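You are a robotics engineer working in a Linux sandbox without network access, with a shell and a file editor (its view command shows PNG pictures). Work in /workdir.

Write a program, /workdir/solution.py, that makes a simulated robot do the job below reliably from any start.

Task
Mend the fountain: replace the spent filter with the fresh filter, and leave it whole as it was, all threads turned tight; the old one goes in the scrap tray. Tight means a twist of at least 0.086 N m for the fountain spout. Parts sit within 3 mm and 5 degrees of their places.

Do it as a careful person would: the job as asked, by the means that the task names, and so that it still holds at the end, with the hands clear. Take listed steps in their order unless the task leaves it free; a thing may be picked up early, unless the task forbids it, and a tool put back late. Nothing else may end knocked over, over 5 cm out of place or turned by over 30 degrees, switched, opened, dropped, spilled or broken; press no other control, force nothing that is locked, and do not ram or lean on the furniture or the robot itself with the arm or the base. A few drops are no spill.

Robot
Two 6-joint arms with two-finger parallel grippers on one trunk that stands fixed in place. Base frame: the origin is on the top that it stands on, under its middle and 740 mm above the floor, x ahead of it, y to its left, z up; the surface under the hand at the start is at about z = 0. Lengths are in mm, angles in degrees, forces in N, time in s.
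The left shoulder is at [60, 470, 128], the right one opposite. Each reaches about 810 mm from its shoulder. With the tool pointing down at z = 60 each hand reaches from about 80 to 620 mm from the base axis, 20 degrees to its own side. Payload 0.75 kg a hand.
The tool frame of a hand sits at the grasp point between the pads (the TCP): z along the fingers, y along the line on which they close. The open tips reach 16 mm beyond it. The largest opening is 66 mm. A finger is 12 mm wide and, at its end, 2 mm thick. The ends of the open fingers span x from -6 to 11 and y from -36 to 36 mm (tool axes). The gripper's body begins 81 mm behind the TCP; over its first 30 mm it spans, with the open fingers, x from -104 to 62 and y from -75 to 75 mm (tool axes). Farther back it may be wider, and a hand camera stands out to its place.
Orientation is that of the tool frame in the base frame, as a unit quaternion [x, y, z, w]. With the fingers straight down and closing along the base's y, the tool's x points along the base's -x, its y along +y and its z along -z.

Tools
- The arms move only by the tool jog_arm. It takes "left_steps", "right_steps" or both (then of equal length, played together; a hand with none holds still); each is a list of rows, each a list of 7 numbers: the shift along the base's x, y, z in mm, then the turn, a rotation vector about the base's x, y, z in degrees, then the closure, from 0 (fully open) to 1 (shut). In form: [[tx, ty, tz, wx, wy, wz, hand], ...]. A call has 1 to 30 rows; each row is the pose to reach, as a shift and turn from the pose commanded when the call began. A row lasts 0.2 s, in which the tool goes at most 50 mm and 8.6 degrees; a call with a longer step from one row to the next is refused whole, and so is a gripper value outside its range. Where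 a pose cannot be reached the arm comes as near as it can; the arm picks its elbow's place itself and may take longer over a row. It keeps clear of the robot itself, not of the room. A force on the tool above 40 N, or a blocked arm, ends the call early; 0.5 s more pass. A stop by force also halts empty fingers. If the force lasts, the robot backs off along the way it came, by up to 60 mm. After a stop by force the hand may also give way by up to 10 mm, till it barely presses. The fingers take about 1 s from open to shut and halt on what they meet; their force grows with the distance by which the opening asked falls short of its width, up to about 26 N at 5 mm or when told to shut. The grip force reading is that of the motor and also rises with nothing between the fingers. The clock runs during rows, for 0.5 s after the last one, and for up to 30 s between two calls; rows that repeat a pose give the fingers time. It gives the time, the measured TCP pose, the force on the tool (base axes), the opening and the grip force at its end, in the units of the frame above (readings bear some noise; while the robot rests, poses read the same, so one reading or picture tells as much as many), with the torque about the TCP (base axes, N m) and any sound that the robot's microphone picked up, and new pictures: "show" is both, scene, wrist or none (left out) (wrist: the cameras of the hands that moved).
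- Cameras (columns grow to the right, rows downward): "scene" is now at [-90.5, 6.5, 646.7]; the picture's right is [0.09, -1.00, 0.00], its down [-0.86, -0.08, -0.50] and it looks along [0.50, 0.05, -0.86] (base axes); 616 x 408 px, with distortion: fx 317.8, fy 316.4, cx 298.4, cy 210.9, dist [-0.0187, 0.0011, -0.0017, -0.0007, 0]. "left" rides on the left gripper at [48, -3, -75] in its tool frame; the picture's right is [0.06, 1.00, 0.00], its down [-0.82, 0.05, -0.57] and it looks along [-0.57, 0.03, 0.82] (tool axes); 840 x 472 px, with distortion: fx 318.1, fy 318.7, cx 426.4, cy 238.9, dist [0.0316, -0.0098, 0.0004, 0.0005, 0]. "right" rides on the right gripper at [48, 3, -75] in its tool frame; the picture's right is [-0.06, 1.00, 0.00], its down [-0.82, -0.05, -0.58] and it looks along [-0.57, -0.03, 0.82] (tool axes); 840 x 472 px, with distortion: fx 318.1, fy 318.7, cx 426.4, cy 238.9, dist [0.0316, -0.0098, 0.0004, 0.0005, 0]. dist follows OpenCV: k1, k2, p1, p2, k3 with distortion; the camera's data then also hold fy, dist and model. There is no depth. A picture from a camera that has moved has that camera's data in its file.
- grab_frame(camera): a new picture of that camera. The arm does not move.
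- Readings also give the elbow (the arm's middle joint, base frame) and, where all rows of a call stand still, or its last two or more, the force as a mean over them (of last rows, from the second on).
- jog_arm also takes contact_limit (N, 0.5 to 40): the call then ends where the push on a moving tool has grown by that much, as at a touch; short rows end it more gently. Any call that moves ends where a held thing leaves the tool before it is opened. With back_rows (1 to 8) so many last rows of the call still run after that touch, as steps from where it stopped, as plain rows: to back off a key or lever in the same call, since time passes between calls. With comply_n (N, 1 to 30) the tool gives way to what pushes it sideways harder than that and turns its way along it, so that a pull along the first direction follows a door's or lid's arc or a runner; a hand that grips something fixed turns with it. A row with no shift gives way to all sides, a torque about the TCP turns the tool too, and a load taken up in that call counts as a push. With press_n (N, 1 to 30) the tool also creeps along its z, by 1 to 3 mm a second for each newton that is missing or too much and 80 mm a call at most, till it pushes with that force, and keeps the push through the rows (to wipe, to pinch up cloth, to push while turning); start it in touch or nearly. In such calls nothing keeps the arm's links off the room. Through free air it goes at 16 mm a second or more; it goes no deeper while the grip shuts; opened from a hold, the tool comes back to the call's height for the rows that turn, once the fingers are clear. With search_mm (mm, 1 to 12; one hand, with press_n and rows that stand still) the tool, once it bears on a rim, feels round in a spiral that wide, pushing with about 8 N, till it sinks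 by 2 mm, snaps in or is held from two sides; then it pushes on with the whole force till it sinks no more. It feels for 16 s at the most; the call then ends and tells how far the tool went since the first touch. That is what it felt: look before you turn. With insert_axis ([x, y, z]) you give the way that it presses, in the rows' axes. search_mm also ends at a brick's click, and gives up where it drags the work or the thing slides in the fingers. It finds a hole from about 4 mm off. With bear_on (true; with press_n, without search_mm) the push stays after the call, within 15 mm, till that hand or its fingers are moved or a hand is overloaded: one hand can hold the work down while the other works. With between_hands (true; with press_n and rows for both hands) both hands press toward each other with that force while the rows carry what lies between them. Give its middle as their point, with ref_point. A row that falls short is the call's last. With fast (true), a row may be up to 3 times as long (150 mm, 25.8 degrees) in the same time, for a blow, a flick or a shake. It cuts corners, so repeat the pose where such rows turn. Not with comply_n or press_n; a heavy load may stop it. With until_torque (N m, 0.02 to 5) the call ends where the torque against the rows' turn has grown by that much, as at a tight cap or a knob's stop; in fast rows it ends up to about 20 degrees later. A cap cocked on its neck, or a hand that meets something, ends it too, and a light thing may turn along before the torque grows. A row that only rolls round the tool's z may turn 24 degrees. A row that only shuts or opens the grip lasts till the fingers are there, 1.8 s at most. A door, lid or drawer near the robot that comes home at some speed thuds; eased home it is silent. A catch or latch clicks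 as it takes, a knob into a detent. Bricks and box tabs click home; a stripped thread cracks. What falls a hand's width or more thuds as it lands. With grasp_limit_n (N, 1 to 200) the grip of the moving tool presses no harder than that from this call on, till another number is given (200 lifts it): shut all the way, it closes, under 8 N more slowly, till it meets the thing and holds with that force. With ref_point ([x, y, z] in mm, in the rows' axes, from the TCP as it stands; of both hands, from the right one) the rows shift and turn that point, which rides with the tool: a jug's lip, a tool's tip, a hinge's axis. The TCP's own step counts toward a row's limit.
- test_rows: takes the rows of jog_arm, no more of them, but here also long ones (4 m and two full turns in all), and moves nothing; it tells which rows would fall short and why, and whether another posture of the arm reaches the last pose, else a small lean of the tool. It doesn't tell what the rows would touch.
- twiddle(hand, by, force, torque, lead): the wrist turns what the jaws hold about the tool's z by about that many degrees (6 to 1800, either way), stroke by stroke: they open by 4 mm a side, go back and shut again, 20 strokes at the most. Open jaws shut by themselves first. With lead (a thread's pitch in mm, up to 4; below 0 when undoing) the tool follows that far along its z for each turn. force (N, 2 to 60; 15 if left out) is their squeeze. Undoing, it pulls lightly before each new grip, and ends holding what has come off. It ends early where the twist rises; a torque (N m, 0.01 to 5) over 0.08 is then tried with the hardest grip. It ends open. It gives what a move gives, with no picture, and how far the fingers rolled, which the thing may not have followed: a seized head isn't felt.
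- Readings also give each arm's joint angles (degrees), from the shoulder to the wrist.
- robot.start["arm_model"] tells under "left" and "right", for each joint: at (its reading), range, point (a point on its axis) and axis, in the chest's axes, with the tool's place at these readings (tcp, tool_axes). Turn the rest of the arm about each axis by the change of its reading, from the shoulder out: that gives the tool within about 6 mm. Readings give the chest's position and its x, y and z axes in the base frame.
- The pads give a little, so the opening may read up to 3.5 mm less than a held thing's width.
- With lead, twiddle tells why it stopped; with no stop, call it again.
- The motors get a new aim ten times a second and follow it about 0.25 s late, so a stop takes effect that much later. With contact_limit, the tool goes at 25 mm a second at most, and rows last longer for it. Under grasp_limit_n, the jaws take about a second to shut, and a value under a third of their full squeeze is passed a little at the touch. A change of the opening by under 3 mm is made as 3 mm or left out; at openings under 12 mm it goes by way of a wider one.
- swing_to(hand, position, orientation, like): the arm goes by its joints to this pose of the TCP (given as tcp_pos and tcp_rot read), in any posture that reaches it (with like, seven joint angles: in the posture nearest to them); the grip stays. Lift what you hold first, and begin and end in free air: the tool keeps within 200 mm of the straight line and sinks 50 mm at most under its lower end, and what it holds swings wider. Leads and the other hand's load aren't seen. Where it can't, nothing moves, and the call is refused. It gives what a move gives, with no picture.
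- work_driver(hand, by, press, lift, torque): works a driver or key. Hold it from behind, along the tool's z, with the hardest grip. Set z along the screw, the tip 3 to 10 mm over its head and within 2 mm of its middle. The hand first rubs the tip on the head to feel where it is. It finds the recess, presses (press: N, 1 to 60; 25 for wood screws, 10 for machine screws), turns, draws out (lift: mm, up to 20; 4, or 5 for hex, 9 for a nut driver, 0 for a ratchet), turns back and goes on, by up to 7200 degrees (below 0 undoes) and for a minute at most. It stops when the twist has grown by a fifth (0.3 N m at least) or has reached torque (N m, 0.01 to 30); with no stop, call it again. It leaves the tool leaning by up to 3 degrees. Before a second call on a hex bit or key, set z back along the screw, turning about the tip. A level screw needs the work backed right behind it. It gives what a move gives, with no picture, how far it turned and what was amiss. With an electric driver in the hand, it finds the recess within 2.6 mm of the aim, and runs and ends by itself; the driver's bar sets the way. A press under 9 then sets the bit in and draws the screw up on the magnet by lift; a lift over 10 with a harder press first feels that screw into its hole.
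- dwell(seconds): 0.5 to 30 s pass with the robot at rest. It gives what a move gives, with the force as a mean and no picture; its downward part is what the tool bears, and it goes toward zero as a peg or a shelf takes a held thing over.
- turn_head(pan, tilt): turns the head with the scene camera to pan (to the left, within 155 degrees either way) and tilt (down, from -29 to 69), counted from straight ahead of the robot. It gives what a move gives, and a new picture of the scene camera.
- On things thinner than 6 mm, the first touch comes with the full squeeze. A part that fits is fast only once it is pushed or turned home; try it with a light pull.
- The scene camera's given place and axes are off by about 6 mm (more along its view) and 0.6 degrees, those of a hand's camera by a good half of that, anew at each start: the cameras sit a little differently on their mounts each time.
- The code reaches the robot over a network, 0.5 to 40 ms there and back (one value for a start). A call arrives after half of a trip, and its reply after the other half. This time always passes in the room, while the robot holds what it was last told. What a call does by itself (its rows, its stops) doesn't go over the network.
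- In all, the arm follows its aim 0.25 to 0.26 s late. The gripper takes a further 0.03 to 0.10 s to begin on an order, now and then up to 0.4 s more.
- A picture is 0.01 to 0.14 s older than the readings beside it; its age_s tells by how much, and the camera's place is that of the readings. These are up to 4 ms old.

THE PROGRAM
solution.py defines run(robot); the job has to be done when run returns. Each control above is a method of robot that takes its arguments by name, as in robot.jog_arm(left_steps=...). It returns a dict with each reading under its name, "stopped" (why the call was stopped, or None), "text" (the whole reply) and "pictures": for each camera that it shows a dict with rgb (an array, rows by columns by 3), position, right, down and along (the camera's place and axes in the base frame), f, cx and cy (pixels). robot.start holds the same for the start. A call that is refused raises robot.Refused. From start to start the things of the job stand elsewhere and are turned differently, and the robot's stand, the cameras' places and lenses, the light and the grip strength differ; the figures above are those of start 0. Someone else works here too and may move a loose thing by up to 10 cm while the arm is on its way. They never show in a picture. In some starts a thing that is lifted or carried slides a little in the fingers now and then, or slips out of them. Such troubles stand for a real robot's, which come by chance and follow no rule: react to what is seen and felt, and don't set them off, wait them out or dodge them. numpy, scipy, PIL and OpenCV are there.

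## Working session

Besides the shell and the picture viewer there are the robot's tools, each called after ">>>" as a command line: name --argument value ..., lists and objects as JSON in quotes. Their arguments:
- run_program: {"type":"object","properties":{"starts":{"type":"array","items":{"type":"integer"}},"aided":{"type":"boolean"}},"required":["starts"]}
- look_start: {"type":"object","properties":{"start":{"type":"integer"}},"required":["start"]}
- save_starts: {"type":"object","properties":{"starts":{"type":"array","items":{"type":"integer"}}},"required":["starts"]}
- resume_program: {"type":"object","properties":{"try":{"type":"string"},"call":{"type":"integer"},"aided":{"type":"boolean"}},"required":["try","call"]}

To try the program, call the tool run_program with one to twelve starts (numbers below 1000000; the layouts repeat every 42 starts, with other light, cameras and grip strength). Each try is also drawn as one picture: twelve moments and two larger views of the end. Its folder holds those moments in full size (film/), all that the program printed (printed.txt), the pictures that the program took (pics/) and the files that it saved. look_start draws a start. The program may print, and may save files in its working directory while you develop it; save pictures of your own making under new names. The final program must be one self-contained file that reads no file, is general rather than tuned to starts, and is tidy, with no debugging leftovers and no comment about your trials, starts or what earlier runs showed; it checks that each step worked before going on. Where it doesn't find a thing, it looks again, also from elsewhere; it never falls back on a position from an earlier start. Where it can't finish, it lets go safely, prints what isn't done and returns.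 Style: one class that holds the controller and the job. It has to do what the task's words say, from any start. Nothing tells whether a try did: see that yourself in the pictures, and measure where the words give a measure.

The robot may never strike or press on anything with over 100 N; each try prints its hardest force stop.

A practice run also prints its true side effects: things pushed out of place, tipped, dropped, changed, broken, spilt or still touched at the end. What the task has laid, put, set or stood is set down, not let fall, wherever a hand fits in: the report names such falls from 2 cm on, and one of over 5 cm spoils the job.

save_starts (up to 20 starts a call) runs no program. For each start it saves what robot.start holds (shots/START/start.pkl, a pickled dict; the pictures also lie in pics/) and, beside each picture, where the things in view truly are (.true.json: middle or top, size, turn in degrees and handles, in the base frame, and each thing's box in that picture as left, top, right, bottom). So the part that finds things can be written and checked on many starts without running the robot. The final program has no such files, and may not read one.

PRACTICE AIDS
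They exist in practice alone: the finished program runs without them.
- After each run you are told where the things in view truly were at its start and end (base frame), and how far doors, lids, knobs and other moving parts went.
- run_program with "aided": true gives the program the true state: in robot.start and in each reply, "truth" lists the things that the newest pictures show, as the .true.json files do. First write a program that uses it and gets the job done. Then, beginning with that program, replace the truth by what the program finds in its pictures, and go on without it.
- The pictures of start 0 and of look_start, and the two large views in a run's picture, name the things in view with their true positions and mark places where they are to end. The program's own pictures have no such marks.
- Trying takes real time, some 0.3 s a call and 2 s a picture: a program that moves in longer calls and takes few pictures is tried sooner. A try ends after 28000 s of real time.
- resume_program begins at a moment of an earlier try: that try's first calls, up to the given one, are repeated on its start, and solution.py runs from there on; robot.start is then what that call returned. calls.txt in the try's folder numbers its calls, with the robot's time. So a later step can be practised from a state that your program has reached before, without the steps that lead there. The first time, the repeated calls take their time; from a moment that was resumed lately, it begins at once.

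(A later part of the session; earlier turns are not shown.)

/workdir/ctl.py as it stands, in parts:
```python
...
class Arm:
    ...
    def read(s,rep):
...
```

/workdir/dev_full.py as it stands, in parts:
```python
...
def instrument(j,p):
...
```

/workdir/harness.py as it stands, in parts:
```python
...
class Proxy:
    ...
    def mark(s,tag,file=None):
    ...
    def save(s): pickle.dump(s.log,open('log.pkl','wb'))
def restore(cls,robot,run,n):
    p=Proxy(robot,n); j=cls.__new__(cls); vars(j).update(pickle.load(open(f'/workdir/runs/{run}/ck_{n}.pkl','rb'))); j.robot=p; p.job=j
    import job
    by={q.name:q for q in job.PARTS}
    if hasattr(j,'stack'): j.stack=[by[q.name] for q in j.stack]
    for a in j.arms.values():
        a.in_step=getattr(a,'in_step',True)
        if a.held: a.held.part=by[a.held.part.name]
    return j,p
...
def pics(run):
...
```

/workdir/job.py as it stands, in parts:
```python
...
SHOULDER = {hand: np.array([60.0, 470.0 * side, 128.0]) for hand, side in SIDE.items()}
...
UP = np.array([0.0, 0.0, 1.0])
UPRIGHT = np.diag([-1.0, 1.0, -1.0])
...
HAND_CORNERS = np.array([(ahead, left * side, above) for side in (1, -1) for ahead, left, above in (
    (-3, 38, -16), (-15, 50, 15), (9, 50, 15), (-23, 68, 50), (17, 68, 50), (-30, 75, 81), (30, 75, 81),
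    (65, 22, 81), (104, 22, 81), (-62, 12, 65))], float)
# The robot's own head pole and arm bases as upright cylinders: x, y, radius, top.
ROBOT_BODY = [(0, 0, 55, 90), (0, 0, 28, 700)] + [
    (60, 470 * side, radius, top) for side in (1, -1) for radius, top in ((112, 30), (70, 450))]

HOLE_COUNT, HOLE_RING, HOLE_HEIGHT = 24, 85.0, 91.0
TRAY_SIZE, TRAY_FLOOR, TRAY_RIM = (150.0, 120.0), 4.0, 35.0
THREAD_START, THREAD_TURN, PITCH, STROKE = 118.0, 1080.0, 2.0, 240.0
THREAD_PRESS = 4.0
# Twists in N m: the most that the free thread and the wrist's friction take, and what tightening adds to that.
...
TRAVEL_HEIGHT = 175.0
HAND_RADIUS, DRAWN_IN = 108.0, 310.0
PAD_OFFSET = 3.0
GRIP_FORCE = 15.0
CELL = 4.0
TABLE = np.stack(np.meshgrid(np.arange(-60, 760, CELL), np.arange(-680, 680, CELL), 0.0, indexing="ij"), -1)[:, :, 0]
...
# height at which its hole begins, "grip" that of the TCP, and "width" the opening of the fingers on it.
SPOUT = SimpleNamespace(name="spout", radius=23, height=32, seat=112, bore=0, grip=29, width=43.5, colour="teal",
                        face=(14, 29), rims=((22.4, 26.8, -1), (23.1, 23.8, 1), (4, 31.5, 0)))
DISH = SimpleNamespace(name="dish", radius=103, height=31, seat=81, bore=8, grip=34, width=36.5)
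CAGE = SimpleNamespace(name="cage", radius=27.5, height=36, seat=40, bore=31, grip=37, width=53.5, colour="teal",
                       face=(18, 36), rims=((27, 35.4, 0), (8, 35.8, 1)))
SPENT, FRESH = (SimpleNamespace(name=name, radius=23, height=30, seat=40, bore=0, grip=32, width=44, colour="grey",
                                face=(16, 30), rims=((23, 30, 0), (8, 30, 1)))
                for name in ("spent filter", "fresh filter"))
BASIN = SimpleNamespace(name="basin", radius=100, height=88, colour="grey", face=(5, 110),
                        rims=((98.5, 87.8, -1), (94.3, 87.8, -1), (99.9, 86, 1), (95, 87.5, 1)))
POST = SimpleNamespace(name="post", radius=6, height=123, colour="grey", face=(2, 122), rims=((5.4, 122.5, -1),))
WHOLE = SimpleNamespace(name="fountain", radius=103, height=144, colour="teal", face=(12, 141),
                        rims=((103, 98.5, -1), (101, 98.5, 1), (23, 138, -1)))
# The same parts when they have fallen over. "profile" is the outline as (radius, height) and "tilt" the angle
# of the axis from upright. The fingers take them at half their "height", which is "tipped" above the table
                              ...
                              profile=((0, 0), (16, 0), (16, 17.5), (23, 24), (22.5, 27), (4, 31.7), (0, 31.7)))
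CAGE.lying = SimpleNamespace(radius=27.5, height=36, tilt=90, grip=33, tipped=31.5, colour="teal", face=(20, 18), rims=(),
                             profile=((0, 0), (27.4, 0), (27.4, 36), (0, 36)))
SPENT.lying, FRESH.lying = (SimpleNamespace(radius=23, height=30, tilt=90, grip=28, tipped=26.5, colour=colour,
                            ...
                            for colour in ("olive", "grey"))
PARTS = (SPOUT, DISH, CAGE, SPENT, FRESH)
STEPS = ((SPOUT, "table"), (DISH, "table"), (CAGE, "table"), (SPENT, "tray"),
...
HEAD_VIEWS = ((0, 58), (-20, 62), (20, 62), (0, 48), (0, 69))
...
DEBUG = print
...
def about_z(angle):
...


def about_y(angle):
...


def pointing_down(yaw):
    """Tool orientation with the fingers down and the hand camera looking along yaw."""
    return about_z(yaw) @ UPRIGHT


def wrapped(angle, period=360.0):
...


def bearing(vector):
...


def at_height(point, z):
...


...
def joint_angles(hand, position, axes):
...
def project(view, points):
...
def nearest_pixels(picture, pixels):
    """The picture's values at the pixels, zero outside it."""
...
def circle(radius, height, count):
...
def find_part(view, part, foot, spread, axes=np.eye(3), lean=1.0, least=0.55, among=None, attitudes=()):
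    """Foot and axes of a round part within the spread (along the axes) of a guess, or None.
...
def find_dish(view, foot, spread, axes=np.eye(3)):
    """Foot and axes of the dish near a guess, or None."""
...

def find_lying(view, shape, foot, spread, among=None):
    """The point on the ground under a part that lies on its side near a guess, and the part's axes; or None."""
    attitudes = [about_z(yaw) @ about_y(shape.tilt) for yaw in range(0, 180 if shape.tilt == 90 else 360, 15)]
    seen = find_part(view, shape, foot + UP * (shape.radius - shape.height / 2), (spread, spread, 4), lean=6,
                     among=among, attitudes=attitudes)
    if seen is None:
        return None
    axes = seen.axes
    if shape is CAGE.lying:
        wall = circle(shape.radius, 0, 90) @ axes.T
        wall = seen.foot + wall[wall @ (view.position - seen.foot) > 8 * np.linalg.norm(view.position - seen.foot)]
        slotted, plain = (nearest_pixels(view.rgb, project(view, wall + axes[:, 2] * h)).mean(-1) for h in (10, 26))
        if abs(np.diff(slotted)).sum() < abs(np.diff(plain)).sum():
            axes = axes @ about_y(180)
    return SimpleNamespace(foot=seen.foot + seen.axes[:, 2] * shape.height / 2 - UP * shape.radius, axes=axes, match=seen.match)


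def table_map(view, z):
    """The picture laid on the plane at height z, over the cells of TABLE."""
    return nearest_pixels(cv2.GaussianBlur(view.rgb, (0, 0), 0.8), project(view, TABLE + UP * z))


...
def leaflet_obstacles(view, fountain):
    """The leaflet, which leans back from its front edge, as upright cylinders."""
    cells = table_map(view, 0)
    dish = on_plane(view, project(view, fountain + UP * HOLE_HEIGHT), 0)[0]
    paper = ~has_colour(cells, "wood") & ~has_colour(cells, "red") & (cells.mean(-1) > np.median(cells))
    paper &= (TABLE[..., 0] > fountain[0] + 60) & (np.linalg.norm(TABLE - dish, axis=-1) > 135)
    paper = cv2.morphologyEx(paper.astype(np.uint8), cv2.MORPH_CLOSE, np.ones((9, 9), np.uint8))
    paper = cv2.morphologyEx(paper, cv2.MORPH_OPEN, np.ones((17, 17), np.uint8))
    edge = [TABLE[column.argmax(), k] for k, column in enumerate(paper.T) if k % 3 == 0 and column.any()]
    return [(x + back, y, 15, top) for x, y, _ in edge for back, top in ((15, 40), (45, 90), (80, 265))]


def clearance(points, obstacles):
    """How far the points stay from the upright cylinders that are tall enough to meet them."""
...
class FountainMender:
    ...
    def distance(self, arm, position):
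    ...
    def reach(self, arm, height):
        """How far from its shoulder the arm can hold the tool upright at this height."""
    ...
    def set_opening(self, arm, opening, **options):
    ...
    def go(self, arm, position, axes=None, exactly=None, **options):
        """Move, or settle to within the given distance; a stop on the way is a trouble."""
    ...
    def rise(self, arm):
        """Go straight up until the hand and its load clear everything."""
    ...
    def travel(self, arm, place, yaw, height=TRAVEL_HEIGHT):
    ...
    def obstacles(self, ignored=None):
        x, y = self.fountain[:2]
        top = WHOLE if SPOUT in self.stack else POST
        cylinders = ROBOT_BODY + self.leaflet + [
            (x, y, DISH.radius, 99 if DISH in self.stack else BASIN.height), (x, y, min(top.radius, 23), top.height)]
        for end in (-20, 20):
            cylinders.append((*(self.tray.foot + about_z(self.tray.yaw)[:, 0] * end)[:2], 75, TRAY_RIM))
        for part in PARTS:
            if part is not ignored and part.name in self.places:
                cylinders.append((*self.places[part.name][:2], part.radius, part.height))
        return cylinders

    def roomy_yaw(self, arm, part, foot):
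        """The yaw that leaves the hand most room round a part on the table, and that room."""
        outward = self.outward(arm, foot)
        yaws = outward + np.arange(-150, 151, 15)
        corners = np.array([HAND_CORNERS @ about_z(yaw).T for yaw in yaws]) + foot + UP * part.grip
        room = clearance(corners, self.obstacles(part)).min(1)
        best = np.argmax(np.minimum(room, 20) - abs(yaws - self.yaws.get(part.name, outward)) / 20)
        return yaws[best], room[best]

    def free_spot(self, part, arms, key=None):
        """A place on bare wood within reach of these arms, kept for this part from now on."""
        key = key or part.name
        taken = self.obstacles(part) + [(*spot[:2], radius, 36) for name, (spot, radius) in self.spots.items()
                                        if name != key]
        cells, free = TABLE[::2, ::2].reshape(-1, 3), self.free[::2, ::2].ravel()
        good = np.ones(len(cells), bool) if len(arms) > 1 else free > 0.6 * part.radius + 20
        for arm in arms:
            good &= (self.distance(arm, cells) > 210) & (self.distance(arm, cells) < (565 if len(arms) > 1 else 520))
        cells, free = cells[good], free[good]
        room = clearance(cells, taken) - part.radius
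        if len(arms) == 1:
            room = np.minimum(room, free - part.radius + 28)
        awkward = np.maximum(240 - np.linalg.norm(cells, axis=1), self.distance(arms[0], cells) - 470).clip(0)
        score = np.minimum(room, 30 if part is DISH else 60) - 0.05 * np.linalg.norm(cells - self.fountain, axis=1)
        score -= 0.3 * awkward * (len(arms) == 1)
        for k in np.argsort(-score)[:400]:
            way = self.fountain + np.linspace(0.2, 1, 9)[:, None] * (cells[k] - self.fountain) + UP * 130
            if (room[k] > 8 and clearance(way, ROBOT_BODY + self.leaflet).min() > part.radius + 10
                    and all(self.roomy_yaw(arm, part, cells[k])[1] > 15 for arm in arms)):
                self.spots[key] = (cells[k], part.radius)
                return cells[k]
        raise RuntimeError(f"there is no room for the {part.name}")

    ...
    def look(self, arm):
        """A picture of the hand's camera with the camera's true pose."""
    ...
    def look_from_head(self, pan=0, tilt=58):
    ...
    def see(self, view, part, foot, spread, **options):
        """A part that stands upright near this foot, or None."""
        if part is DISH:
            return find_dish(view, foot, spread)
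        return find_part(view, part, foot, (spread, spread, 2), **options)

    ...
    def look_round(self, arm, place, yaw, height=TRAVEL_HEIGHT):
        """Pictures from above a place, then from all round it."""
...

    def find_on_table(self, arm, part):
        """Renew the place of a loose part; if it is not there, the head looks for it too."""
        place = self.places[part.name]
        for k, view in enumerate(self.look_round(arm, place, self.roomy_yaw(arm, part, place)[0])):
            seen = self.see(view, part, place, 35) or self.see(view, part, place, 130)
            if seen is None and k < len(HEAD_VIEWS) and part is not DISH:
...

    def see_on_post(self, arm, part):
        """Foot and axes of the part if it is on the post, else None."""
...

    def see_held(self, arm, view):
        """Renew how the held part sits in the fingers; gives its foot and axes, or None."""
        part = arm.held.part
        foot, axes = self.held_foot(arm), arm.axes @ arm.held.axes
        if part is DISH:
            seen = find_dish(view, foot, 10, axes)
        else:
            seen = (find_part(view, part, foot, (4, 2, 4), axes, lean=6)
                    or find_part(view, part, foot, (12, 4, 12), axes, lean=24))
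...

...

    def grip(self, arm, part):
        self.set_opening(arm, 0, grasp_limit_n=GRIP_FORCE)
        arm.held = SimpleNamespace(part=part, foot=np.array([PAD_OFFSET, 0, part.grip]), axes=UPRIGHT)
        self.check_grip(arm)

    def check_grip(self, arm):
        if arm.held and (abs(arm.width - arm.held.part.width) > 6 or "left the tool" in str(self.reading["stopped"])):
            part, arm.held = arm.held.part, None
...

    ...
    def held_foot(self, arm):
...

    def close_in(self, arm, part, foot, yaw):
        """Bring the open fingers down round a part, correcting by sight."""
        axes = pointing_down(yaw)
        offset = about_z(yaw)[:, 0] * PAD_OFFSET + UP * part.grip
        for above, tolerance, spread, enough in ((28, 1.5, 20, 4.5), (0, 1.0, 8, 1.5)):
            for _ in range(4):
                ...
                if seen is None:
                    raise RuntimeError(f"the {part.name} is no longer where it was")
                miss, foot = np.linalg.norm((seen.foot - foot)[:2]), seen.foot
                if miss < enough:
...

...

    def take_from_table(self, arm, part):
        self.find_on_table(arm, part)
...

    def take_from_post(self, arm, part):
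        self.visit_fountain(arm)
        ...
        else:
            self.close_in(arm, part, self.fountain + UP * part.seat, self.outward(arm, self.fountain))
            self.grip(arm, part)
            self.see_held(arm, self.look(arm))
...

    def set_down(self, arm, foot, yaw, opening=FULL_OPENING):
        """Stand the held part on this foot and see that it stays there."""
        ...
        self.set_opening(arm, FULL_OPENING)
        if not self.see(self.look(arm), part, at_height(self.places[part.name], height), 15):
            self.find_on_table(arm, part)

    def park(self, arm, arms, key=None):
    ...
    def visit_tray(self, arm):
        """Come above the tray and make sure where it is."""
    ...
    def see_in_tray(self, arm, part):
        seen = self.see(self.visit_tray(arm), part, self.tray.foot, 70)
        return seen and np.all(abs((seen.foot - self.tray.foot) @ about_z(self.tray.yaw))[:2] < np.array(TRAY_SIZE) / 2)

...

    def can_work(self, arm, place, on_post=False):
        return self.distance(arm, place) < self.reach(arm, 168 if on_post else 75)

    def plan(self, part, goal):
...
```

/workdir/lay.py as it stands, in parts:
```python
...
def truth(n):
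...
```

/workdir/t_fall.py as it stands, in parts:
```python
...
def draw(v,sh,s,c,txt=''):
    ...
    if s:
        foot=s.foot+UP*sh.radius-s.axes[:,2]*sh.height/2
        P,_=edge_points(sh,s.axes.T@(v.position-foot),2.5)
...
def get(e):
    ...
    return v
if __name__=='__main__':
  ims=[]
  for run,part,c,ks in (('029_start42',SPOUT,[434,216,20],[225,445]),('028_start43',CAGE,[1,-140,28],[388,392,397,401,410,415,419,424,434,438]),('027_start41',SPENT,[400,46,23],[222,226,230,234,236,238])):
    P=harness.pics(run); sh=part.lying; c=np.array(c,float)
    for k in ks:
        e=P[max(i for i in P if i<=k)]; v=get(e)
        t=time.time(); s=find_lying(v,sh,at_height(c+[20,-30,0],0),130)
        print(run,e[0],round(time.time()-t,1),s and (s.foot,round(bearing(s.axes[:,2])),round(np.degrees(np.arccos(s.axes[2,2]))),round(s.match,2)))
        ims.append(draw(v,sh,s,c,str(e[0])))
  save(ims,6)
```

View /workdir/tmp/m.png

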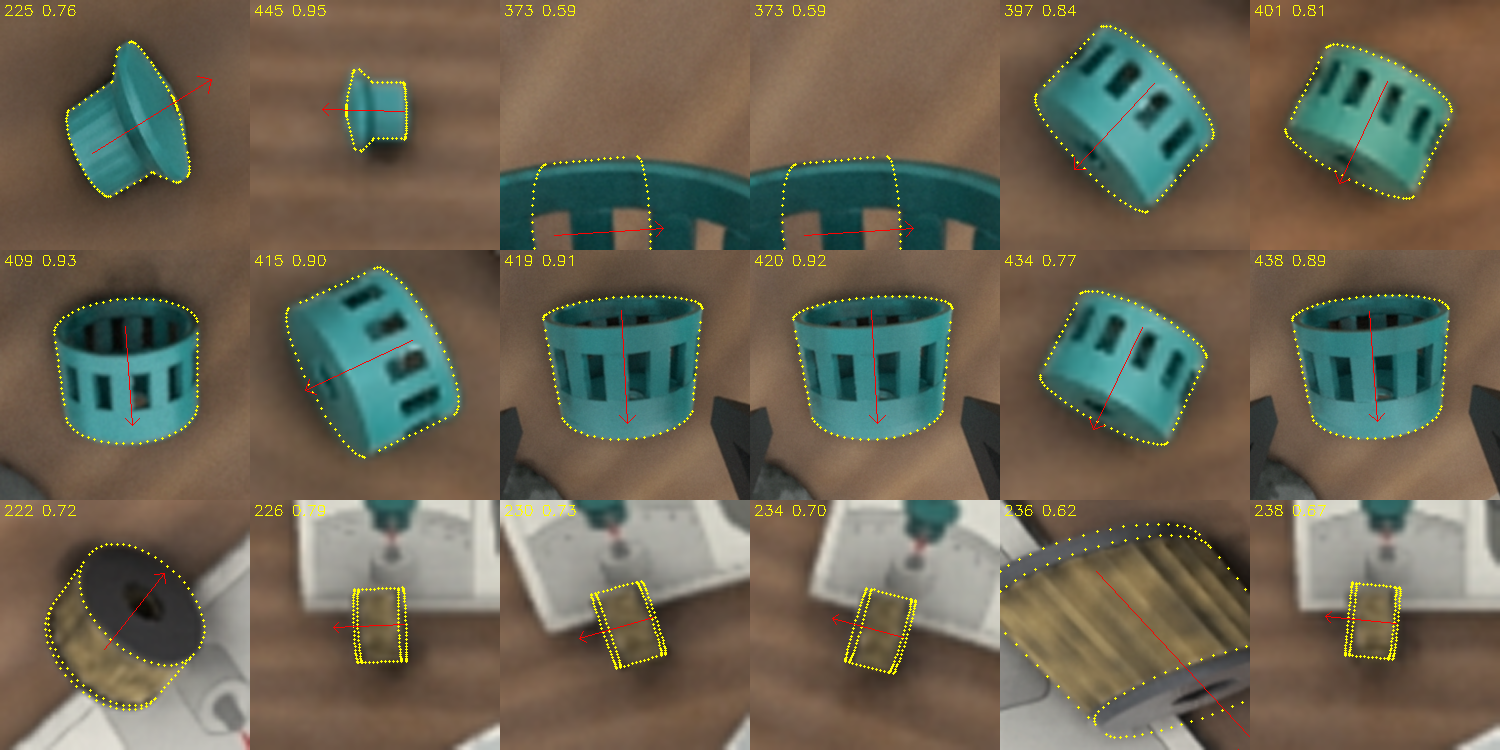

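```bash
cd /workdir; python - <<'E'
s=open('job.py').read()
def rep(a,b,n=1):
    global s
    assert s.count(a)==n,(a,s.count(a))
    s=s.replace(a,b)
rep('''CAGE.lying = SimpleNamespace(radius=27.5, height=36, tilt=90, grip=33, tipped=31.5, colour="teal", face=(20, 18), rims=(),
                             profile=((0, 0), (27.4, 0), (27.4, 36), (0, 36)))''','''CAGE.lying = SimpleNamespace(radius=27, height=36, tilt=90, grip=32, tipped=31, colour="teal", face=(20, 18), rims=(),
                             profile=((0, 0), (27, 0), (27, 36), (0, 36)))''')
rep('''lean=6,
                     among=among, attitudes=attitudes)''','''lean=6,
                     least=0.6, among=among, attitudes=attitudes)''')
rep('''    (65, 22, 81), (104, 22, 81), (-62, 12, 65))], float)''','''    (65, 22, 81), (104, 22, 81), (-62, 12, 65), (-45, 40, 140), (-35, 35, 200))], float)''')
rep('''PAD_OFFSET = 3.0
''','''PAD_OFFSET = 3.0
TIPPING_LEAN = 50.0
''')
rep('''        top = WHOLE if SPOUT in self.stack else POST
        cylinders = ROBOT_BODY + self.leaflet + [
            (x, y, DISH.radius, 99 if DISH in self.stack else BASIN.height), (x, y, min(top.radius, 23), top.height)]
''','''        cylinders = ROBOT_BODY + self.leaflet + [(x, y, DISH.radius, 93 if DISH in self.stack else BASIN.height),
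                                                 (x, y, 21, (WHOLE if SPOUT in self.stack else POST).height)]
''')
rep('''    def roomy_yaw(self, arm, part, foot):
        """The yaw that leaves the hand most room round a part on the table, and that room."""
        outward = self.outward(arm, foot)
        yaws = outward + np.arange(-150, 151, 15)
        corners = np.array([HAND_CORNERS @ about_z(yaw).T for yaw in yaws]) + foot + UP * part.grip
        room = clearance(corners, self.obstacles(part)).min(1)
''','''    def hand_room(self, part, position, yaws, lean=0.0):
        """How far the hand stays from everything but this part, at each of the yaws."""
        corners = np.array([HAND_CORNERS @ (about_z(yaw) @ about_y(-lean)).T for yaw in yaws])
        return clearance(position + corners, self.obstacles(part)).min(1)

    def roomy_yaw(self, arm, part, foot):
        """The yaw that leaves the hand most room round a part on the table, and that room."""
        outward = self.outward(arm, foot)
        yaws = outward + np.arange(-150, 151, 15)
        room = self.hand_room(part, foot + UP * part.grip, yaws)
''')
rep('''        """A part that stands upright near this foot, or None."""
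        if part is DISH:
            return find_dish(view, foot, spread)
''','''        """A part that stands upright near this foot, or with its lying shape one that lies there; else None."""
        if part is DISH:
            return find_dish(view, foot, spread)
        if hasattr(part, "tilt"):
            return find_lying(view, part, foot, spread, **options)
''')
a=s.index('    def find_on_table('); b=s.index('    def see_on_post(')
s=s[:a]+'''    def see_fallen(self, view, part, place, spread):
        """A part that lies on its side, on the table near a place or in the dish on the fountain; else None."""
        if part is DISH:
            return None
        return (self.see(view, part.lying, at_height(place, 0), spread, among=self.obstacles(part))
                or DISH in self.stack and self.see(view, part.lying, self.fountain + UP * DISH_FLOOR, 85))

    def find_loose(self, arm, part):
        """Foot and axes of a loose part; if the hand's camera does not find it, the head looks for it too."""
        for head_view in HEAD_VIEWS[:3]:
            place = self.places[part.name]
            for view in self.look_round(arm, place, self.roomy_yaw(arm, part, place)[0]):
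                seen = (self.see(view, part, place, 35) or self.see_fallen(view, part, place, 130)
                        or self.see(view, part, place, 130))
                if seen:
                    self.places[part.name] = at_height(seen.foot, 0)
                    return seen
            if part is not DISH:
                view = self.look_from_head(*head_view)
                seen = (self.see(view, part, place, 300, among=self.obstacles(part))
                        or self.see_fallen(view, part, place, 450))
                self.places[part.name] = at_height(seen.foot, 0) if seen else place
        raise RuntimeError(f"the {part.name} is not in sight")

'''+s[b:]
rep('''HOLE_COUNT, HOLE_RING, HOLE_HEIGHT = 24, 85.0, 91.0
''','''HOLE_COUNT, HOLE_RING, HOLE_HEIGHT, DISH_FLOOR = 24, 85.0, 91.0, 88.0
''')
rep('''        part = arm.held.part
        foot, axes = self.held_foot(arm), arm.axes @ arm.held.axes
        if part is DISH:
''','''        part = arm.held.part
        foot, axes = self.held_foot(arm), arm.axes @ arm.held.axes
        if arm.held.lying:
            return None
        if part is DISH:
''')
rep('''    def grip(self, arm, part):
        self.set_opening(arm, 0, grasp_limit_n=GRIP_FORCE)
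        arm.held = SimpleNamespace(part=part, foot=np.array([PAD_OFFSET, 0, part.grip]), axes=UPRIGHT)
        self.check_grip(arm)
''','''    def grip(self, arm, part, lying=False, width=None):
        self.set_opening(arm, 0, grasp_limit_n=GRIP_FORCE)
        arm.held = SimpleNamespace(part=part, lying=lying, width=width or part.width, axes=UPRIGHT,
                                   foot=np.array([PAD_OFFSET, 0, (part.lying if lying else part).grip]))
        self.places.pop(part.name, None)
        self.check_grip(arm)
''')
rep('abs(arm.width - arm.held.part.width) > 6','abs(arm.width - arm.held.width) > 6')
rep('''                    raise RuntimeError(f"the {part.name} is no longer where it was")
                miss, foot''','''                    raise RuntimeError("it is no longer where it was")
                miss, foot''')
a=s.index('    def take_from_table('); b=s.index('    def take_from_post(')
s=s[:a]+'''    def pick(self, arm, part, foot, yaw, room, lying=False, width=None):
        DEBUG("take", part.name, foot, yaw, room, lying, width)
        if room < -3 or not self.can_work(arm, foot):
            raise RuntimeError(f"the {arm.name} hand cannot get at the {part.name}")
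        self.travel(arm, foot, yaw)
        self.close_in(arm, part.lying if lying else part, foot, yaw)
        self.grip(arm, part, lying, width)
        self.rise(arm)

    def stand_up(self, arm, part, seen):
        """Take a lying part with its top ahead, lean the hand and let the part tip onto its foot.

        One that has to be taken another way round is laid down again where it can be taken so.
        """
        outward, turns = self.outward(arm, seen.foot), np.array([0, 180, 90, -90])
        yaws = outward + wrapped(bearing(seen.axes[:, 2]) + turns - outward)
        room = self.hand_room(part, seen.foot + UP * part.lying.grip, yaws)
        ahead = (turns == 0) | (turns == 180) & (part in (SPENT, FRESH))
        best = np.argmax(np.minimum(room, 8) + 6 * ahead - 100 * (abs(yaws - outward) > 160))
        self.pick(arm, part, seen.foot, yaws[best], room[best], True, part.height if turns[best] % 180 else None)
        lean = TIPPING_LEAN * ahead[best]
        if lean:
            arm.held.axes = about_y(-lean) @ UPRIGHT
            arm.held.foot += UP * -part.lying.radius - arm.held.axes[:, 2] * part.lying.tipped
        foot = self.free_spot(part, [arm])
        yaws = self.outward(arm, foot) + np.array([90, -90, 60, -60, 115, -115])
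        room = self.hand_room(part, foot + UP * part.lying.grip, yaws, lean)
        DEBUG("stand", foot, yaws, room)
        self.set_down(arm, foot, yaws[np.argmax(np.minimum(room, 25))])

    def take_from_table(self, arm, part):
        for _ in range(4):
            seen = self.find_loose(arm, part)
            if seen.axes[2, 2] > 0.8:
                foot = self.places[part.name]
                return self.pick(arm, part, foot, *self.roomy_yaw(arm, part, foot))
            self.stand_up(arm, part, seen)
        raise RuntimeError(f"the {part.name} does not stand up")

'''+s[b:]
rep('''        if not self.see(self.look(arm), part, at_height(self.places[part.name], height), 15):
            self.find_on_table(arm, part)
''','''        if not self.see(self.look(arm), part, at_height(self.places[part.name], height), 15):
            self.find_loose(arm, part)
''')
rep('''        seen = self.see(self.visit_tray(arm), part, self.tray.foot, 70)
''','''        view = self.visit_tray(arm)
        seen = self.see(view, part, self.tray.foot, 70) or self.see(view, part.lying, self.tray.foot, 70)
''')
rep('''    def can_work(self, arm, place, on_post=False):
        return self.distance(arm, place) < self.reach(arm, 168 if on_post else 75)
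''','''    def can_work(self, arm, place, on_post=False):
        return self.distance(arm, place) < self.reach(arm, 168 if on_post else place[2] + 72)
''')
open('job.py','w').write(s)
E
python - <<'E'
from job import *
import numpy as np
np.set_printoptions(suppress=True,precision=2)
held=about_y(-50)@UPRIGHT; print('tool axes at yaw 0\n',about_z(0)@held.T)
print('corner camera',HAND_CORNERS[9]@(about_y(-50)).T, 'wrist',np.array([0,0,200])@about_y(-50).T)
for r in (300,400,520):
  for y in (60,90,115,-90):
    ax=about_z(y)@held.T
    print(r,y,joint_angles('left',SHOULDER['left']*[1,1,0]+[r,0,35],ax),joint_angles('left',SHOULDER['left']*[1,1,0]+[r,0,177],ax))
E
```

```text
tool axes at yaw 0
 [[-0.64  0.   -0.77]
 [ 0.    1.    0.  ]
 [ 0.77  0.   -0.64]]
corner camera [-89.65  12.    -5.71] wrist [-153.21    0.    128.56]
300 60 [ 19.39  25.74 108.42 -29.92  88.24 -27.85] [ 19.39  11.47  98.97 -31.76 108.68 -40.08]
300 90 [ 27.02  17.58 123.28 -45.28  73.81 -35.85] [ 27.02   0.6  113.39 -43.12  93.24 -54.6 ]
300 115 [ 30.51   9.52 137.16 -61.47  60.22 -39.06] [ 30.51 -10.84 126.2  -51.23  77.95 -66.89]
300 -90 [-27.02  17.58 123.28  45.28  73.81  35.85] [-27.02   0.6  113.39  43.12  93.24  54.6 ]
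400 60 [ 15.54  39.99  81.38 -32.77  97.59 -37.11] [ 15.54  29.5   70.95 -36.27 114.9  -49.41]
400 90 [ 20.93  29.77 100.88 -47.05  77.81 -46.46] [ 20.93  16.65  91.4  -45.79  93.5  -62.83]
400 115 [ 22.47  20.93 117.24 -62.2   59.9  -50.36] [ 22.47   5.15 107.61 -52.86  73.74 -73.65]
400 -90 [-20.93  29.77 100.88  47.05  77.81  46.46] [-20.93  16.65  91.4   45.79  93.5   62.83]
520 60 [ 12.52  75.46  11.23 -42.7  123.65 -62.11] [ 12.52  62.59  11.23 -50.05 132.57 -73.95]
520 90 [ 16.4   49.02  63.81 -47.38  87.13 -62.28] [ 16.4   41.13  50.68 -48.54 101.3  -77.91]
520 115 [ 16.94  36.93  87.27 -58.15  63.24 -66.5 ] [ 16.94  25.66  77.29 -51.54  75.59 -85.03]
520 -90 [-16.4   49.02  63.81  47.38  87.13  62.28] [-16.4   41.13  50.68  48.54 101.3   77.91]
```

```bash
cd /workdir && python - <<'E'
s=open('job.py').read()
def rep(a,b,n=1):
    global s
    assert s.count(a)==n,(a,s.count(a))
    s=s.replace(a,b)
rep('''            arm.held.axes = about_y(-lean) @ UPRIGHT
            arm.held.foot += UP * -part.lying.radius - arm.held.axes[:, 2] * part.lying.tipped
''','''            arm.held.axes = about_y(lean) @ UPRIGHT
            arm.held.foot -= [0, 0, part.lying.radius] + arm.held.axes[:, 2] * part.lying.tipped
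''')
rep('np.array([90, -90, 60, -60, 115, -115])','np.array([90, -90, 70, -70, 50, -50])')
open('job.py','w').write(s)
E
sed -i "s/if a.held: a.held.part=by\[a.held.part.name\]/if a.held:\n            a.held.part=by[a.held.part.name]; a.held.lying=getattr(a.held,'lying',False); a.held.width=getattr(a.held,'width',a.held.part.width)/" harness.py
cat > dev_drop.py <<'E'
import sys; sys.path.insert(0,'/workdir')
from job import *
import job, harness, traceback, dev_full
RUN,N='028_start42',203
def run(robot):
    j,p=harness.restore(FountainMender,robot,RUN,N); dev_full.instrument(j,p)
    def T(part):
        t=[t for n,t in p.truth.items() if part.name in n and 'centre' in t][0]; return t['centre'],t['yaw'],t['tilt']
    sd=j.set_down
    def set_down(arm,*a,**k):
        part=arm.held.part; sd(arm,*a,**k); print('   set',p.n,T(part))
    j.set_down=set_down
    try:
        part=SPOUT; arm=j.main
        for h in (40,80,110,140,60,125,95,50,135,70):
            j.take_from_table(arm,part)
            pos=arm.position.copy()
            j.go(arm,at_height(pos,h+part.grip-15)); 
            j.go(arm,at_height(pos,h+part.grip))
            arm.held=None; j.places[part.name]=at_height(pos,0)
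            j.set_opening(arm,part.width+6); j.set_opening(arm,66); j.rise(arm); j.look(arm)
            print(p.n,part.name,h,pos[:2],T(part)); p.mark('dropped',open('ck.txt','a'))
    except Exception as e: print(p.n,traceback.format_exc()[-600:]); p.mark('end')
    finally: p.save()
E
cp dev_drop.py solution.py
```

```text
(no output)
```

>>> resume_program --try "028_start42" --call 203 --aided true

```text
start 42: the program ran to its end; ended at 433 s after 74 calls; force stops 0; side effects: fn leaflet is still touched; picture: runs/030_start42/film.png
truly, at the start (base frame, mm): fountain basin middle [253.0, 26.0, 61.0], turned -81.0 degrees; fresh filter middle [285.0, -296.0, 15.0], turned -64.0 degrees; drinking dish middle [253.0, 26.0, 97.0], turned -81.0 degrees; fountain spout middle [253.0, 26.0, 128.0], turned -81.0 degrees; scrap top [271.0, 380.0, 4.0], turned -100.0 degrees; leaflet middle [527.0, -119.0, 133.0], turned -90.0 degrees; scrap tray middle [271.0, 380.0, 18.0], turned -100.0 degrees
truly, at the end (base frame, mm): fountain basin middle [253.0, 26.0, 61.0], turned -81.0 degrees; fresh filter middle [285.0, -296.0, 15.0], turned -64.0 degrees; filter cage middle [341.0, 212.0, 18.0], turned -57.0 degrees; drinking dish middle [85.0, 192.0, 16.0], turned -101.0 degrees; fountain spout middle [436.0, 142.0, 16.0], turned 22.0 degrees; spent filter middle [273.0, 378.0, 19.0], turned -25.0 degrees; scrap top [272.0, 380.0, 4.0], turned -100.0 degrees; leaflet middle [529.0, -120.0, 133.0], turned -91.0 degrees; scrap tray middle [272.0, 380.0, 18.0], turned -100.0 degrees
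221 spout 40 [446.71 188.75] ([440.0, 179.0, 16.0], -66.0, 0)
240 spout 80 [435.27 170.37] ([454.0, 188.0, 16.0], -69.0, 0)
   !! 257 jog_arm ['heard: thud']
260 spout 110 [448.86 178.45] ([436.0, 142.0, 16.0], 22.0, 180)
277 ^^^^^^^^^^^
  File "/workdir/job.py", line 996, in stand_up
    self.pick(arm, part, seen.foot, yaws[best], room[best], True, part.height if turns[best] % 180 else None)
    ~~~~~~~~~^^^^^^^^^^^^^^^^^^^^^^^^^^^^^^^^^^^^^^^^^^^^^^^^^^^^^^^^^^^^^^^^^^^^^^^^^^^^^^^^^^^^^^^^^^^^^^^^
  File "/workdir/job.py", line 982, in pick
    self.close_in(arm, part.lying if lying else part, foot, yaw)
    ~~~~~~~~~~~~~^^^^^^^^^^^^^^^^^^^^^^^^^^^^^^^^^^^^^^^^^^^^^^^
  File "/workdir/job.py", line 963, in close_in
    raise RuntimeError("it is no longer where it was")
RuntimeError: it is no longer where it was

== checkpoint 277 end
```

```bash
cd /workdir && cat runs/030_start42/debug.txt; python pv.py 030_start42 3 0.6 260 262 264 266 268 277
```

```text
205 take spout [445.18 188.79   0.  ] -21.132356752337827 28.98581747184336 False None
223 take spout [431.1 172.6   0. ] -8.70835415389886 28.008285677051845 False None
242 take spout [444.96 181.34   0.  ] -21.86411051431927 20.431085249994233 False None
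272 take spout [439.61 143.23  -4.7 ] -59.6258680772623 -2.1613361547603898 True 32
```

View /workdir/tmp/m.png

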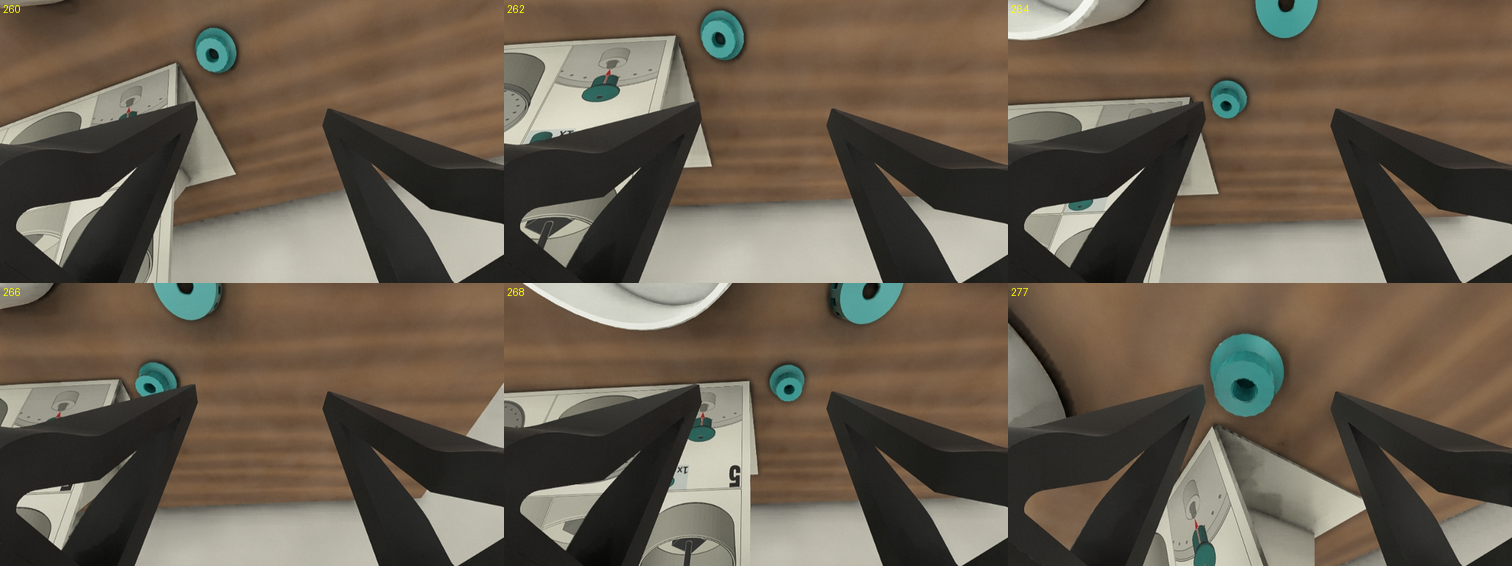

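```bash
cd /workdir && python - <<'E'
s=open('job.py').read()
def rep(a,b,n=1):
    global s
    assert s.count(a)==n,(a,s.count(a))
    s=s.replace(a,b)
a=s.index('# The same parts when they have fallen over.'); b=s.index('PARTS = (SPOUT')
s=s[:a]+'''
# The same parts when they have fallen over. "profile" is the outline as (radius, height), "tilts" are the angles
# from upright at which it rests. The fingers take it at half its "height"; that point is "rest" above the ground,
# and "tipped" above it when the leaning hand lets go. "holds" are the ways to take it: the hand's yaw from the
# part's axis, the hand's lean, the width in the fingers, and whether leaning forward then rights the part.
SPOUT_PROFILE = ((0, 0), (16, 0), (16, 17.5), (23, 24), (22.5, 27), (4, 31.7), (0, 31.7))
LYING_SPOUT = SimpleNamespace(
    radius=23, height=50, tilts=(74,), rest=22.5, tipped=29.5, colour="teal", face=(8, 20), rims=(),
    profile=SPOUT_PROFILE, holds=((0, 0, 43.5, True), (180, 0, 43.5, False), (90, 0, 31, False), (-90, 0, 31, False)))
UPENDED_SPOUT = SimpleNamespace(
    radius=23, height=10, tilts=(180, 166), rest=27, tipped=24, colour="teal", face=(12, 0), rims=((6.3, 0, 0),),
    profile=SPOUT_PROFILE, holds=[(yaw, lean, 31, lean < 0) for yaw in range(0, 360, 30) for lean in (-38, 0)])
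LYING_CAGE = SimpleNamespace(
    radius=27, height=36, tilts=(90,), rest=27, tipped=31, colour="teal", face=(20, 18), rims=(),
    profile=((0, 0), (27, 0), (27, 36), (0, 36)),
    holds=((0, 0, 53.5, True), (180, 0, 53.5, False), (90, 0, 35, False), (-90, 0, 35, False)))
LYING_SPENT, LYING_FRESH = (SimpleNamespace(
    radius=23, height=30, tilts=(90,), rest=23, tipped=26.5, colour=colour, face=(19, 15),
    rims=((23, 2.5, 1), (23, 27.5, 1)), profile=((0, 0), (23, 0), (23, 30), (0, 30)),
    holds=((0, 0, 44, True), (180, 0, 44, True), (90, 0, 29, False), (-90, 0, 29, False)))
    for colour in ("olive", "grey"))
FALLEN = {SPOUT.name: (LYING_SPOUT, UPENDED_SPOUT), DISH.name: (), CAGE.name: (LYING_CAGE,),
          SPENT.name: (LYING_SPENT,), FRESH.name: (LYING_FRESH,)}

'''+s[b:]
a=s.index('def find_lying('); b=s.index('def table_map(')
s=s[:a]+'''def find_fallen(view, shape, foot, spread, among=None):
    """The point on the ground under a fallen part near a guess, and the part's axes; or None."""
    attitudes = [about_z(yaw) @ about_y(tilt) for tilt in shape.tilts
                 for yaw in range(0, 180 if tilt == 90 else 360, {180: 360, 166: 45}.get(tilt, 15))]
    seen = find_part(view, shape, foot + UP * (shape.rest - shape.height / 2), (spread, spread, 4), lean=6,
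                     least=0.6, among=among, attitudes=attitudes)
    if seen is None:
        return None
    axes, sight = seen.axes, view.position - seen.foot
    if shape is LYING_CAGE:
        wall = circle(shape.radius, 0, 90) @ axes.T
        wall = seen.foot + wall[wall @ sight > 8 * np.linalg.norm(sight)]
        slotted, plain = (nearest_pixels(view.rgb, project(view, wall + axes[:, 2] * h)).mean(-1) for h in (10, 26))
        if abs(np.diff(slotted)).sum() < abs(np.diff(plain)).sum():
            axes = axes @ about_y(180)
    return SimpleNamespace(foot=seen.foot + seen.axes[:, 2] * shape.height / 2 - UP * shape.rest, axes=axes,
                           match=seen.match, shape=shape)


'''+s[b:]
rep('''    return [(x + back, y, 15, top) for x, y, _ in edge for back, top in ((15, 40), (45, 90), (80, 265))]''',
'''    return [(x + back, y, 15, LEAFLET_SLOPE * (back - 8)) for x, y, _ in edge for back in range(15, 106, 18)]''')
rep('''TRAY_SIZE, TRAY_FLOOR, TRAY_RIM = (150.0, 120.0), 4.0, 35.0
''','''TRAY_SIZE, TRAY_FLOOR, TRAY_RIM = (150.0, 120.0), 4.0, 35.0
LEAFLET_SLOPE = 2.75
''')
rep('''    (65, 22, 81), (104, 22, 81), (-62, 12, 65), (-45, 40, 140), (-35, 35, 200))], float)''',
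'''    (30, 48, 81), (65, 22, 81), (104, 22, 81), (-62, 12, 65), (-45, 40, 140), (-35, 35, 200), (35, 35, 200))], float)''')
rep('''def pointing_down(yaw):
    """Tool orientation with the fingers down and the hand camera looking along yaw."""
    return about_z(yaw) @ UPRIGHT
''','''def pointing_down(yaw, lean=0.0):
    """Tool orientation with the fingers down, or leaning ahead, and the hand camera looking along yaw."""
    return about_z(yaw) @ about_y(-lean) @ UPRIGHT
''')
a=s.index('    def hand_room('); b=s.index('    def free_spot(')
s=s[:a]+'''    def hand_room(self, part, position, axes):
        """How far the hand, with each of these axes, stays from everything but the part."""
        corners = HAND_CORNERS @ np.swapaxes(np.array(axes) @ UPRIGHT, -1, -2)
        return clearance(position + corners, self.obstacles(part)).min(-1)

    def can_pose(self, arm, position, axes):
        """Whether the joints keep clear of their limits from this pose up."""
        heights = (position[2], TRAVEL_HEIGHT if axes[2, 2] > -0.99 else position[2] + 30)
        joints = np.array([joint_angles(arm.name, at_height(position, z), axes) for z in heights])
        return bool(np.all((joints[:, 2] > 25) & (abs(joints[:, 4] - 70) < 50) & (abs(joints[:, 5]) < 163)))

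    def roomy_yaw(self, arm, part, foot):
        """The yaw that leaves the hand most room round a part on the table, and that room."""
        outward = self.outward(arm, foot)
        yaws = outward + np.arange(-150, 151, 15)
        room = self.hand_room(part, foot + UP * part.grip, [pointing_down(yaw) for yaw in yaws])
        best = np.argmax(np.minimum(room, 20) - abs(yaws - self.yaws.get(part.name, outward)) / 20)
        return yaws[best], room[best]

'''+s[b:]
rep('''        """A part that stands upright near this foot, or with its lying shape one that lies there; else None."""
        if part is DISH:
            return find_dish(view, foot, spread)
        if hasattr(part, "tilt"):
            return find_lying(view, part, foot, spread, **options)
''','''        """A part that stands upright near this foot, or the shape of a fallen one that lies there; else None."""
        if part is DISH:
            return find_dish(view, foot, spread)
        if part not in PARTS:
            return find_fallen(view, part, foot, spread)
''')
a=s.index('    def see_fallen('); b=s.index('    def find_loose(')
s=s[:a]+'''    def see_fallen(self, view, part, place, spread):
        """A part that has fallen over, on the table near a place or in the dish on the fountain; else None."""
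        grounds = [(at_height(place, 0), spread, self.obstacles(part))]
        if DISH in self.stack:
            grounds.append((self.fountain + UP * DISH_FLOOR, 85))
        found = [find_fallen(view, shape, *ground) for shape in FALLEN[part.name] for ground in grounds]
        return max(filter(None, found), key=lambda seen: seen.match, default=None)

'''+s[b:]
rep('''        if arm.held.lying:
''','''        if arm.held.fallen:
''')
a=s.index('    def grip(self'); b=s.index('    def check_grip(')
s=s[:a]+'''    def grip(self, arm, part, fallen=None, width=None):
        self.set_opening(arm, 0, grasp_limit_n=GRIP_FORCE)
        arm.held = SimpleNamespace(part=part, fallen=fallen, width=width or part.width, axes=UPRIGHT,
                                   foot=np.array([PAD_OFFSET, 0, grip_height(fallen or part)]))
        self.places.pop(part.name, None)
        self.check_grip(arm)

'''+s[b:]
rep('''    def close_in(self, arm, part, foot, yaw):
        """Bring the open fingers down round a part, correcting by sight."""
        axes = pointing_down(yaw)
        offset = about_z(yaw)[:, 0] * PAD_OFFSET + UP * part.grip
''','''    def close_in(self, arm, part, foot, axes):
        """Bring the open fingers down round a part, correcting by sight."""
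        offset = UP * (part.grip - PAD_MIDDLE[2]) - axes @ PAD_MIDDLE
''')
s=s.replace('grip_height(fallen or part)','(fallen or part).grip')
s=s.replace('np.array([PAD_OFFSET, 0, (fallen or part).grip])','at_height(PAD_MIDDLE, (fallen or part).grip)')
rep('''PAD_OFFSET = 3.0
''','''PAD_MIDDLE = np.array([3.0, 0.0, 6.0])
''')
s=s.replace('rest=22.5,','grip=28.5,').replace('tilts=(180, 166), rest=27,','tilts=(180, 166), grip=33,').replace('rest=27, tipped=31','grip=33, tipped=31').replace('rest=23,','grip=29,')
rep('''    seen = find_part(view, shape, foot + UP * (shape.rest - shape.height / 2),''','''    rest = shape.grip - PAD_MIDDLE[2]
    seen = find_part(view, shape, foot + UP * (rest - shape.height / 2),''')
rep('- UP * shape.rest, axes','- UP * rest, axes')
rep('''that point is "rest" above the ground,
# and "tipped" above it when''','''that point is "tipped" above the
# table when''')
a=s.index('    def pick('); b=s.index('    def take_from_post(')
s=s[:a]+'''    def pick(self, arm, part, foot, yaw, room, fallen=None, lean=0.0, width=None):
        DEBUG("take", part.name, foot, yaw, room, fallen and fallen.tilts, lean, width)
        if room < -3 or not self.can_work(arm, foot):
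            raise RuntimeError(f"the {arm.name} hand cannot get at the {part.name}")
        self.travel(arm, foot, yaw)
        self.close_in(arm, fallen or part, foot, pointing_down(yaw, lean))
        self.grip(arm, part, fallen, width)
        self.rise(arm)

    def best_pose(self, arm, part, position, poses, bonus=0.0):
        """Which of these yaws and leans suits the arm best at this position, and the hand's room there."""
        axes = [pointing_down(*pose) for pose in poses]
        room = np.where([self.can_pose(arm, position, one) for one in axes], self.hand_room(part, position, axes), -99)
        best = np.argmax(np.minimum(room, 10) + 0.05 * np.minimum(room, 40) + bonus)
        return best, room[best]

    def stand_up(self, arm, part, seen):
        """Take a fallen part, lean the hand forward and let the part tip onto its foot, or from its head on its side.

        One that cannot be taken the right way for that is only laid down where it can.
        """
        shape = seen.shape
        poses = [(bearing(seen.axes[:, 2]) + hold[0], hold[1]) for hold in shape.holds]
        best, room = self.best_pose(arm, part, seen.foot + UP * shape.grip, poses, 6 * np.array(shape.holds)[:, 3])
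        _, lean, width, rights = shape.holds[best]
        self.pick(arm, part, seen.foot, poses[best][0], room, shape, lean, width)
        if rights:
            arm.held.axes = about_y(TIPPING_LEAN) @ UPRIGHT
            arm.held.foot = PAD_MIDDLE - arm.held.axes[:, 2] * shape.tipped
        foot = self.free_spot(part, [arm])
        poses = [(self.outward(arm, foot) + yaw, TIPPING_LEAN * rights) for yaw in (90, -90, 70, -70, 50, -50)]
        best, room = self.best_pose(arm, part, foot + UP * shape.grip, poses)
        DEBUG("stand", foot, poses[best], room)
        self.set_down(arm, foot, poses[best][0])

    def take_from_table(self, arm, part):
        for _ in range(5):
            seen = self.find_loose(arm, part)
            if seen.axes[2, 2] > 0.8:
                foot = self.places[part.name]
                return self.pick(arm, part, foot, *self.roomy_yaw(arm, part, foot))
            self.stand_up(arm, part, seen)
        raise RuntimeError(f"the {part.name} does not stand up")

'''+s[b:]
rep('''self.fountain + UP * part.seat, self.outward(arm, self.fountain))
            self.grip''','''self.fountain + UP * part.seat, pointing_down(self.outward(arm, self.fountain)))
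            self.grip''')
rep('''self.see(view, part.lying, self.tray.foot, 70)''','''self.see(view, LYING_SPENT, self.tray.foot, 70)''')
open('job.py','w').write(s)
E
sed -i "s/a.held.lying=getattr(a.held,'lying',False)/a.held.fallen=getattr(a.held,'fallen',None)/" harness.py
python - <<'E'
s=open('t_fall.py').read()
s=s[:s.index("if __name__")].replace("s.foot+UP*sh.radius","s.foot+UP*(sh.grip-6)")
s+='''if __name__=='__main__':
  ims=[]
  for run,part,c,ks in (('030_start42',SPOUT,[427,136,20],[242,260,262,264,266,268,270,272,277]),('029_start42',SPOUT,[434,216,20],[215,225,445])):
    P=harness.pics(run); c=np.array(c,float)
    for k in ks:
      e=P[max(i for i in P if i<=k)]; v=get(e); u=find_part(v,part,at_height(c,0),(130,130,2)); print(e[0],'upright',u and (u.foot,round(u.match,2)))
      for sh in FALLEN[part.name]:
        t=time.time(); s=find_fallen(v,sh,at_height(c+[20,-30,0],0),130,[(0,0,1,1)])
        print('   ',round(time.time()-t,1),s and (s.foot,round(bearing(s.axes[:,2])),round(np.degrees(np.arccos(s.axes[2,2]))),round(s.match,2)))
        ims.append(draw(v,sh,s,s.foot+UP*20 if s else c,str(e[0])))
  save(ims,6)
'''
open('t_fall.py','w').write(s)
E
python t_fall.py
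```

```text
242 upright (array([444.95, 181.34,   2.71]), np.float64(0.93))
    3.3 None
    1.4 None
260 upright None
    3.3 (array([424.67, 124.48,   1.21]), -109, 80, np.float64(0.6))
    1.3 (array([426.48, 136.01,   2.2 ]), -77, 179, np.float64(0.69))
262 upright None
    3.1 None
    1.4 (array([426.53, 135.79,   1.86]), -97, 180, np.float64(0.73))
264 upright None
    3.4 None
    1.5 (array([426.28, 136.02,   1.05]), -38, 179, np.float64(0.71))
266 upright None
    3.4 None
    1.5 None
268 upright None
    3.5 None
    1.5 (array([425.17, 136.19,   1.24]), -6, 179, np.float64(0.71))
270 upright None
    2.9 None
    1.2 None
272 upright (array([428.96, 135.68,  -1.28]), np.float64(0.58))
    3.1 None
    1.3 None
277 upright None
    3.3 None
    1.4 (array([426.75, 137.16,   1.41]), -61, 179, np.float64(0.63))
215 upright (array([444.93, 190.57,   2.63]), np.float64(0.9))
    3.5 None
    1.5 None
225 upright None
    3.4 (array([432.52, 225.41,   2.1 ]), 105, 73, np.float64(0.76))
    1.6 None
445 upright None
    1.8 (array([449.37, 230.62,  -4.66]), 96, 82, np.float64(0.95))
    0.9 (array([457.7 , 220.84,  -3.03]), 73, 168, np.float64(0.64))
```

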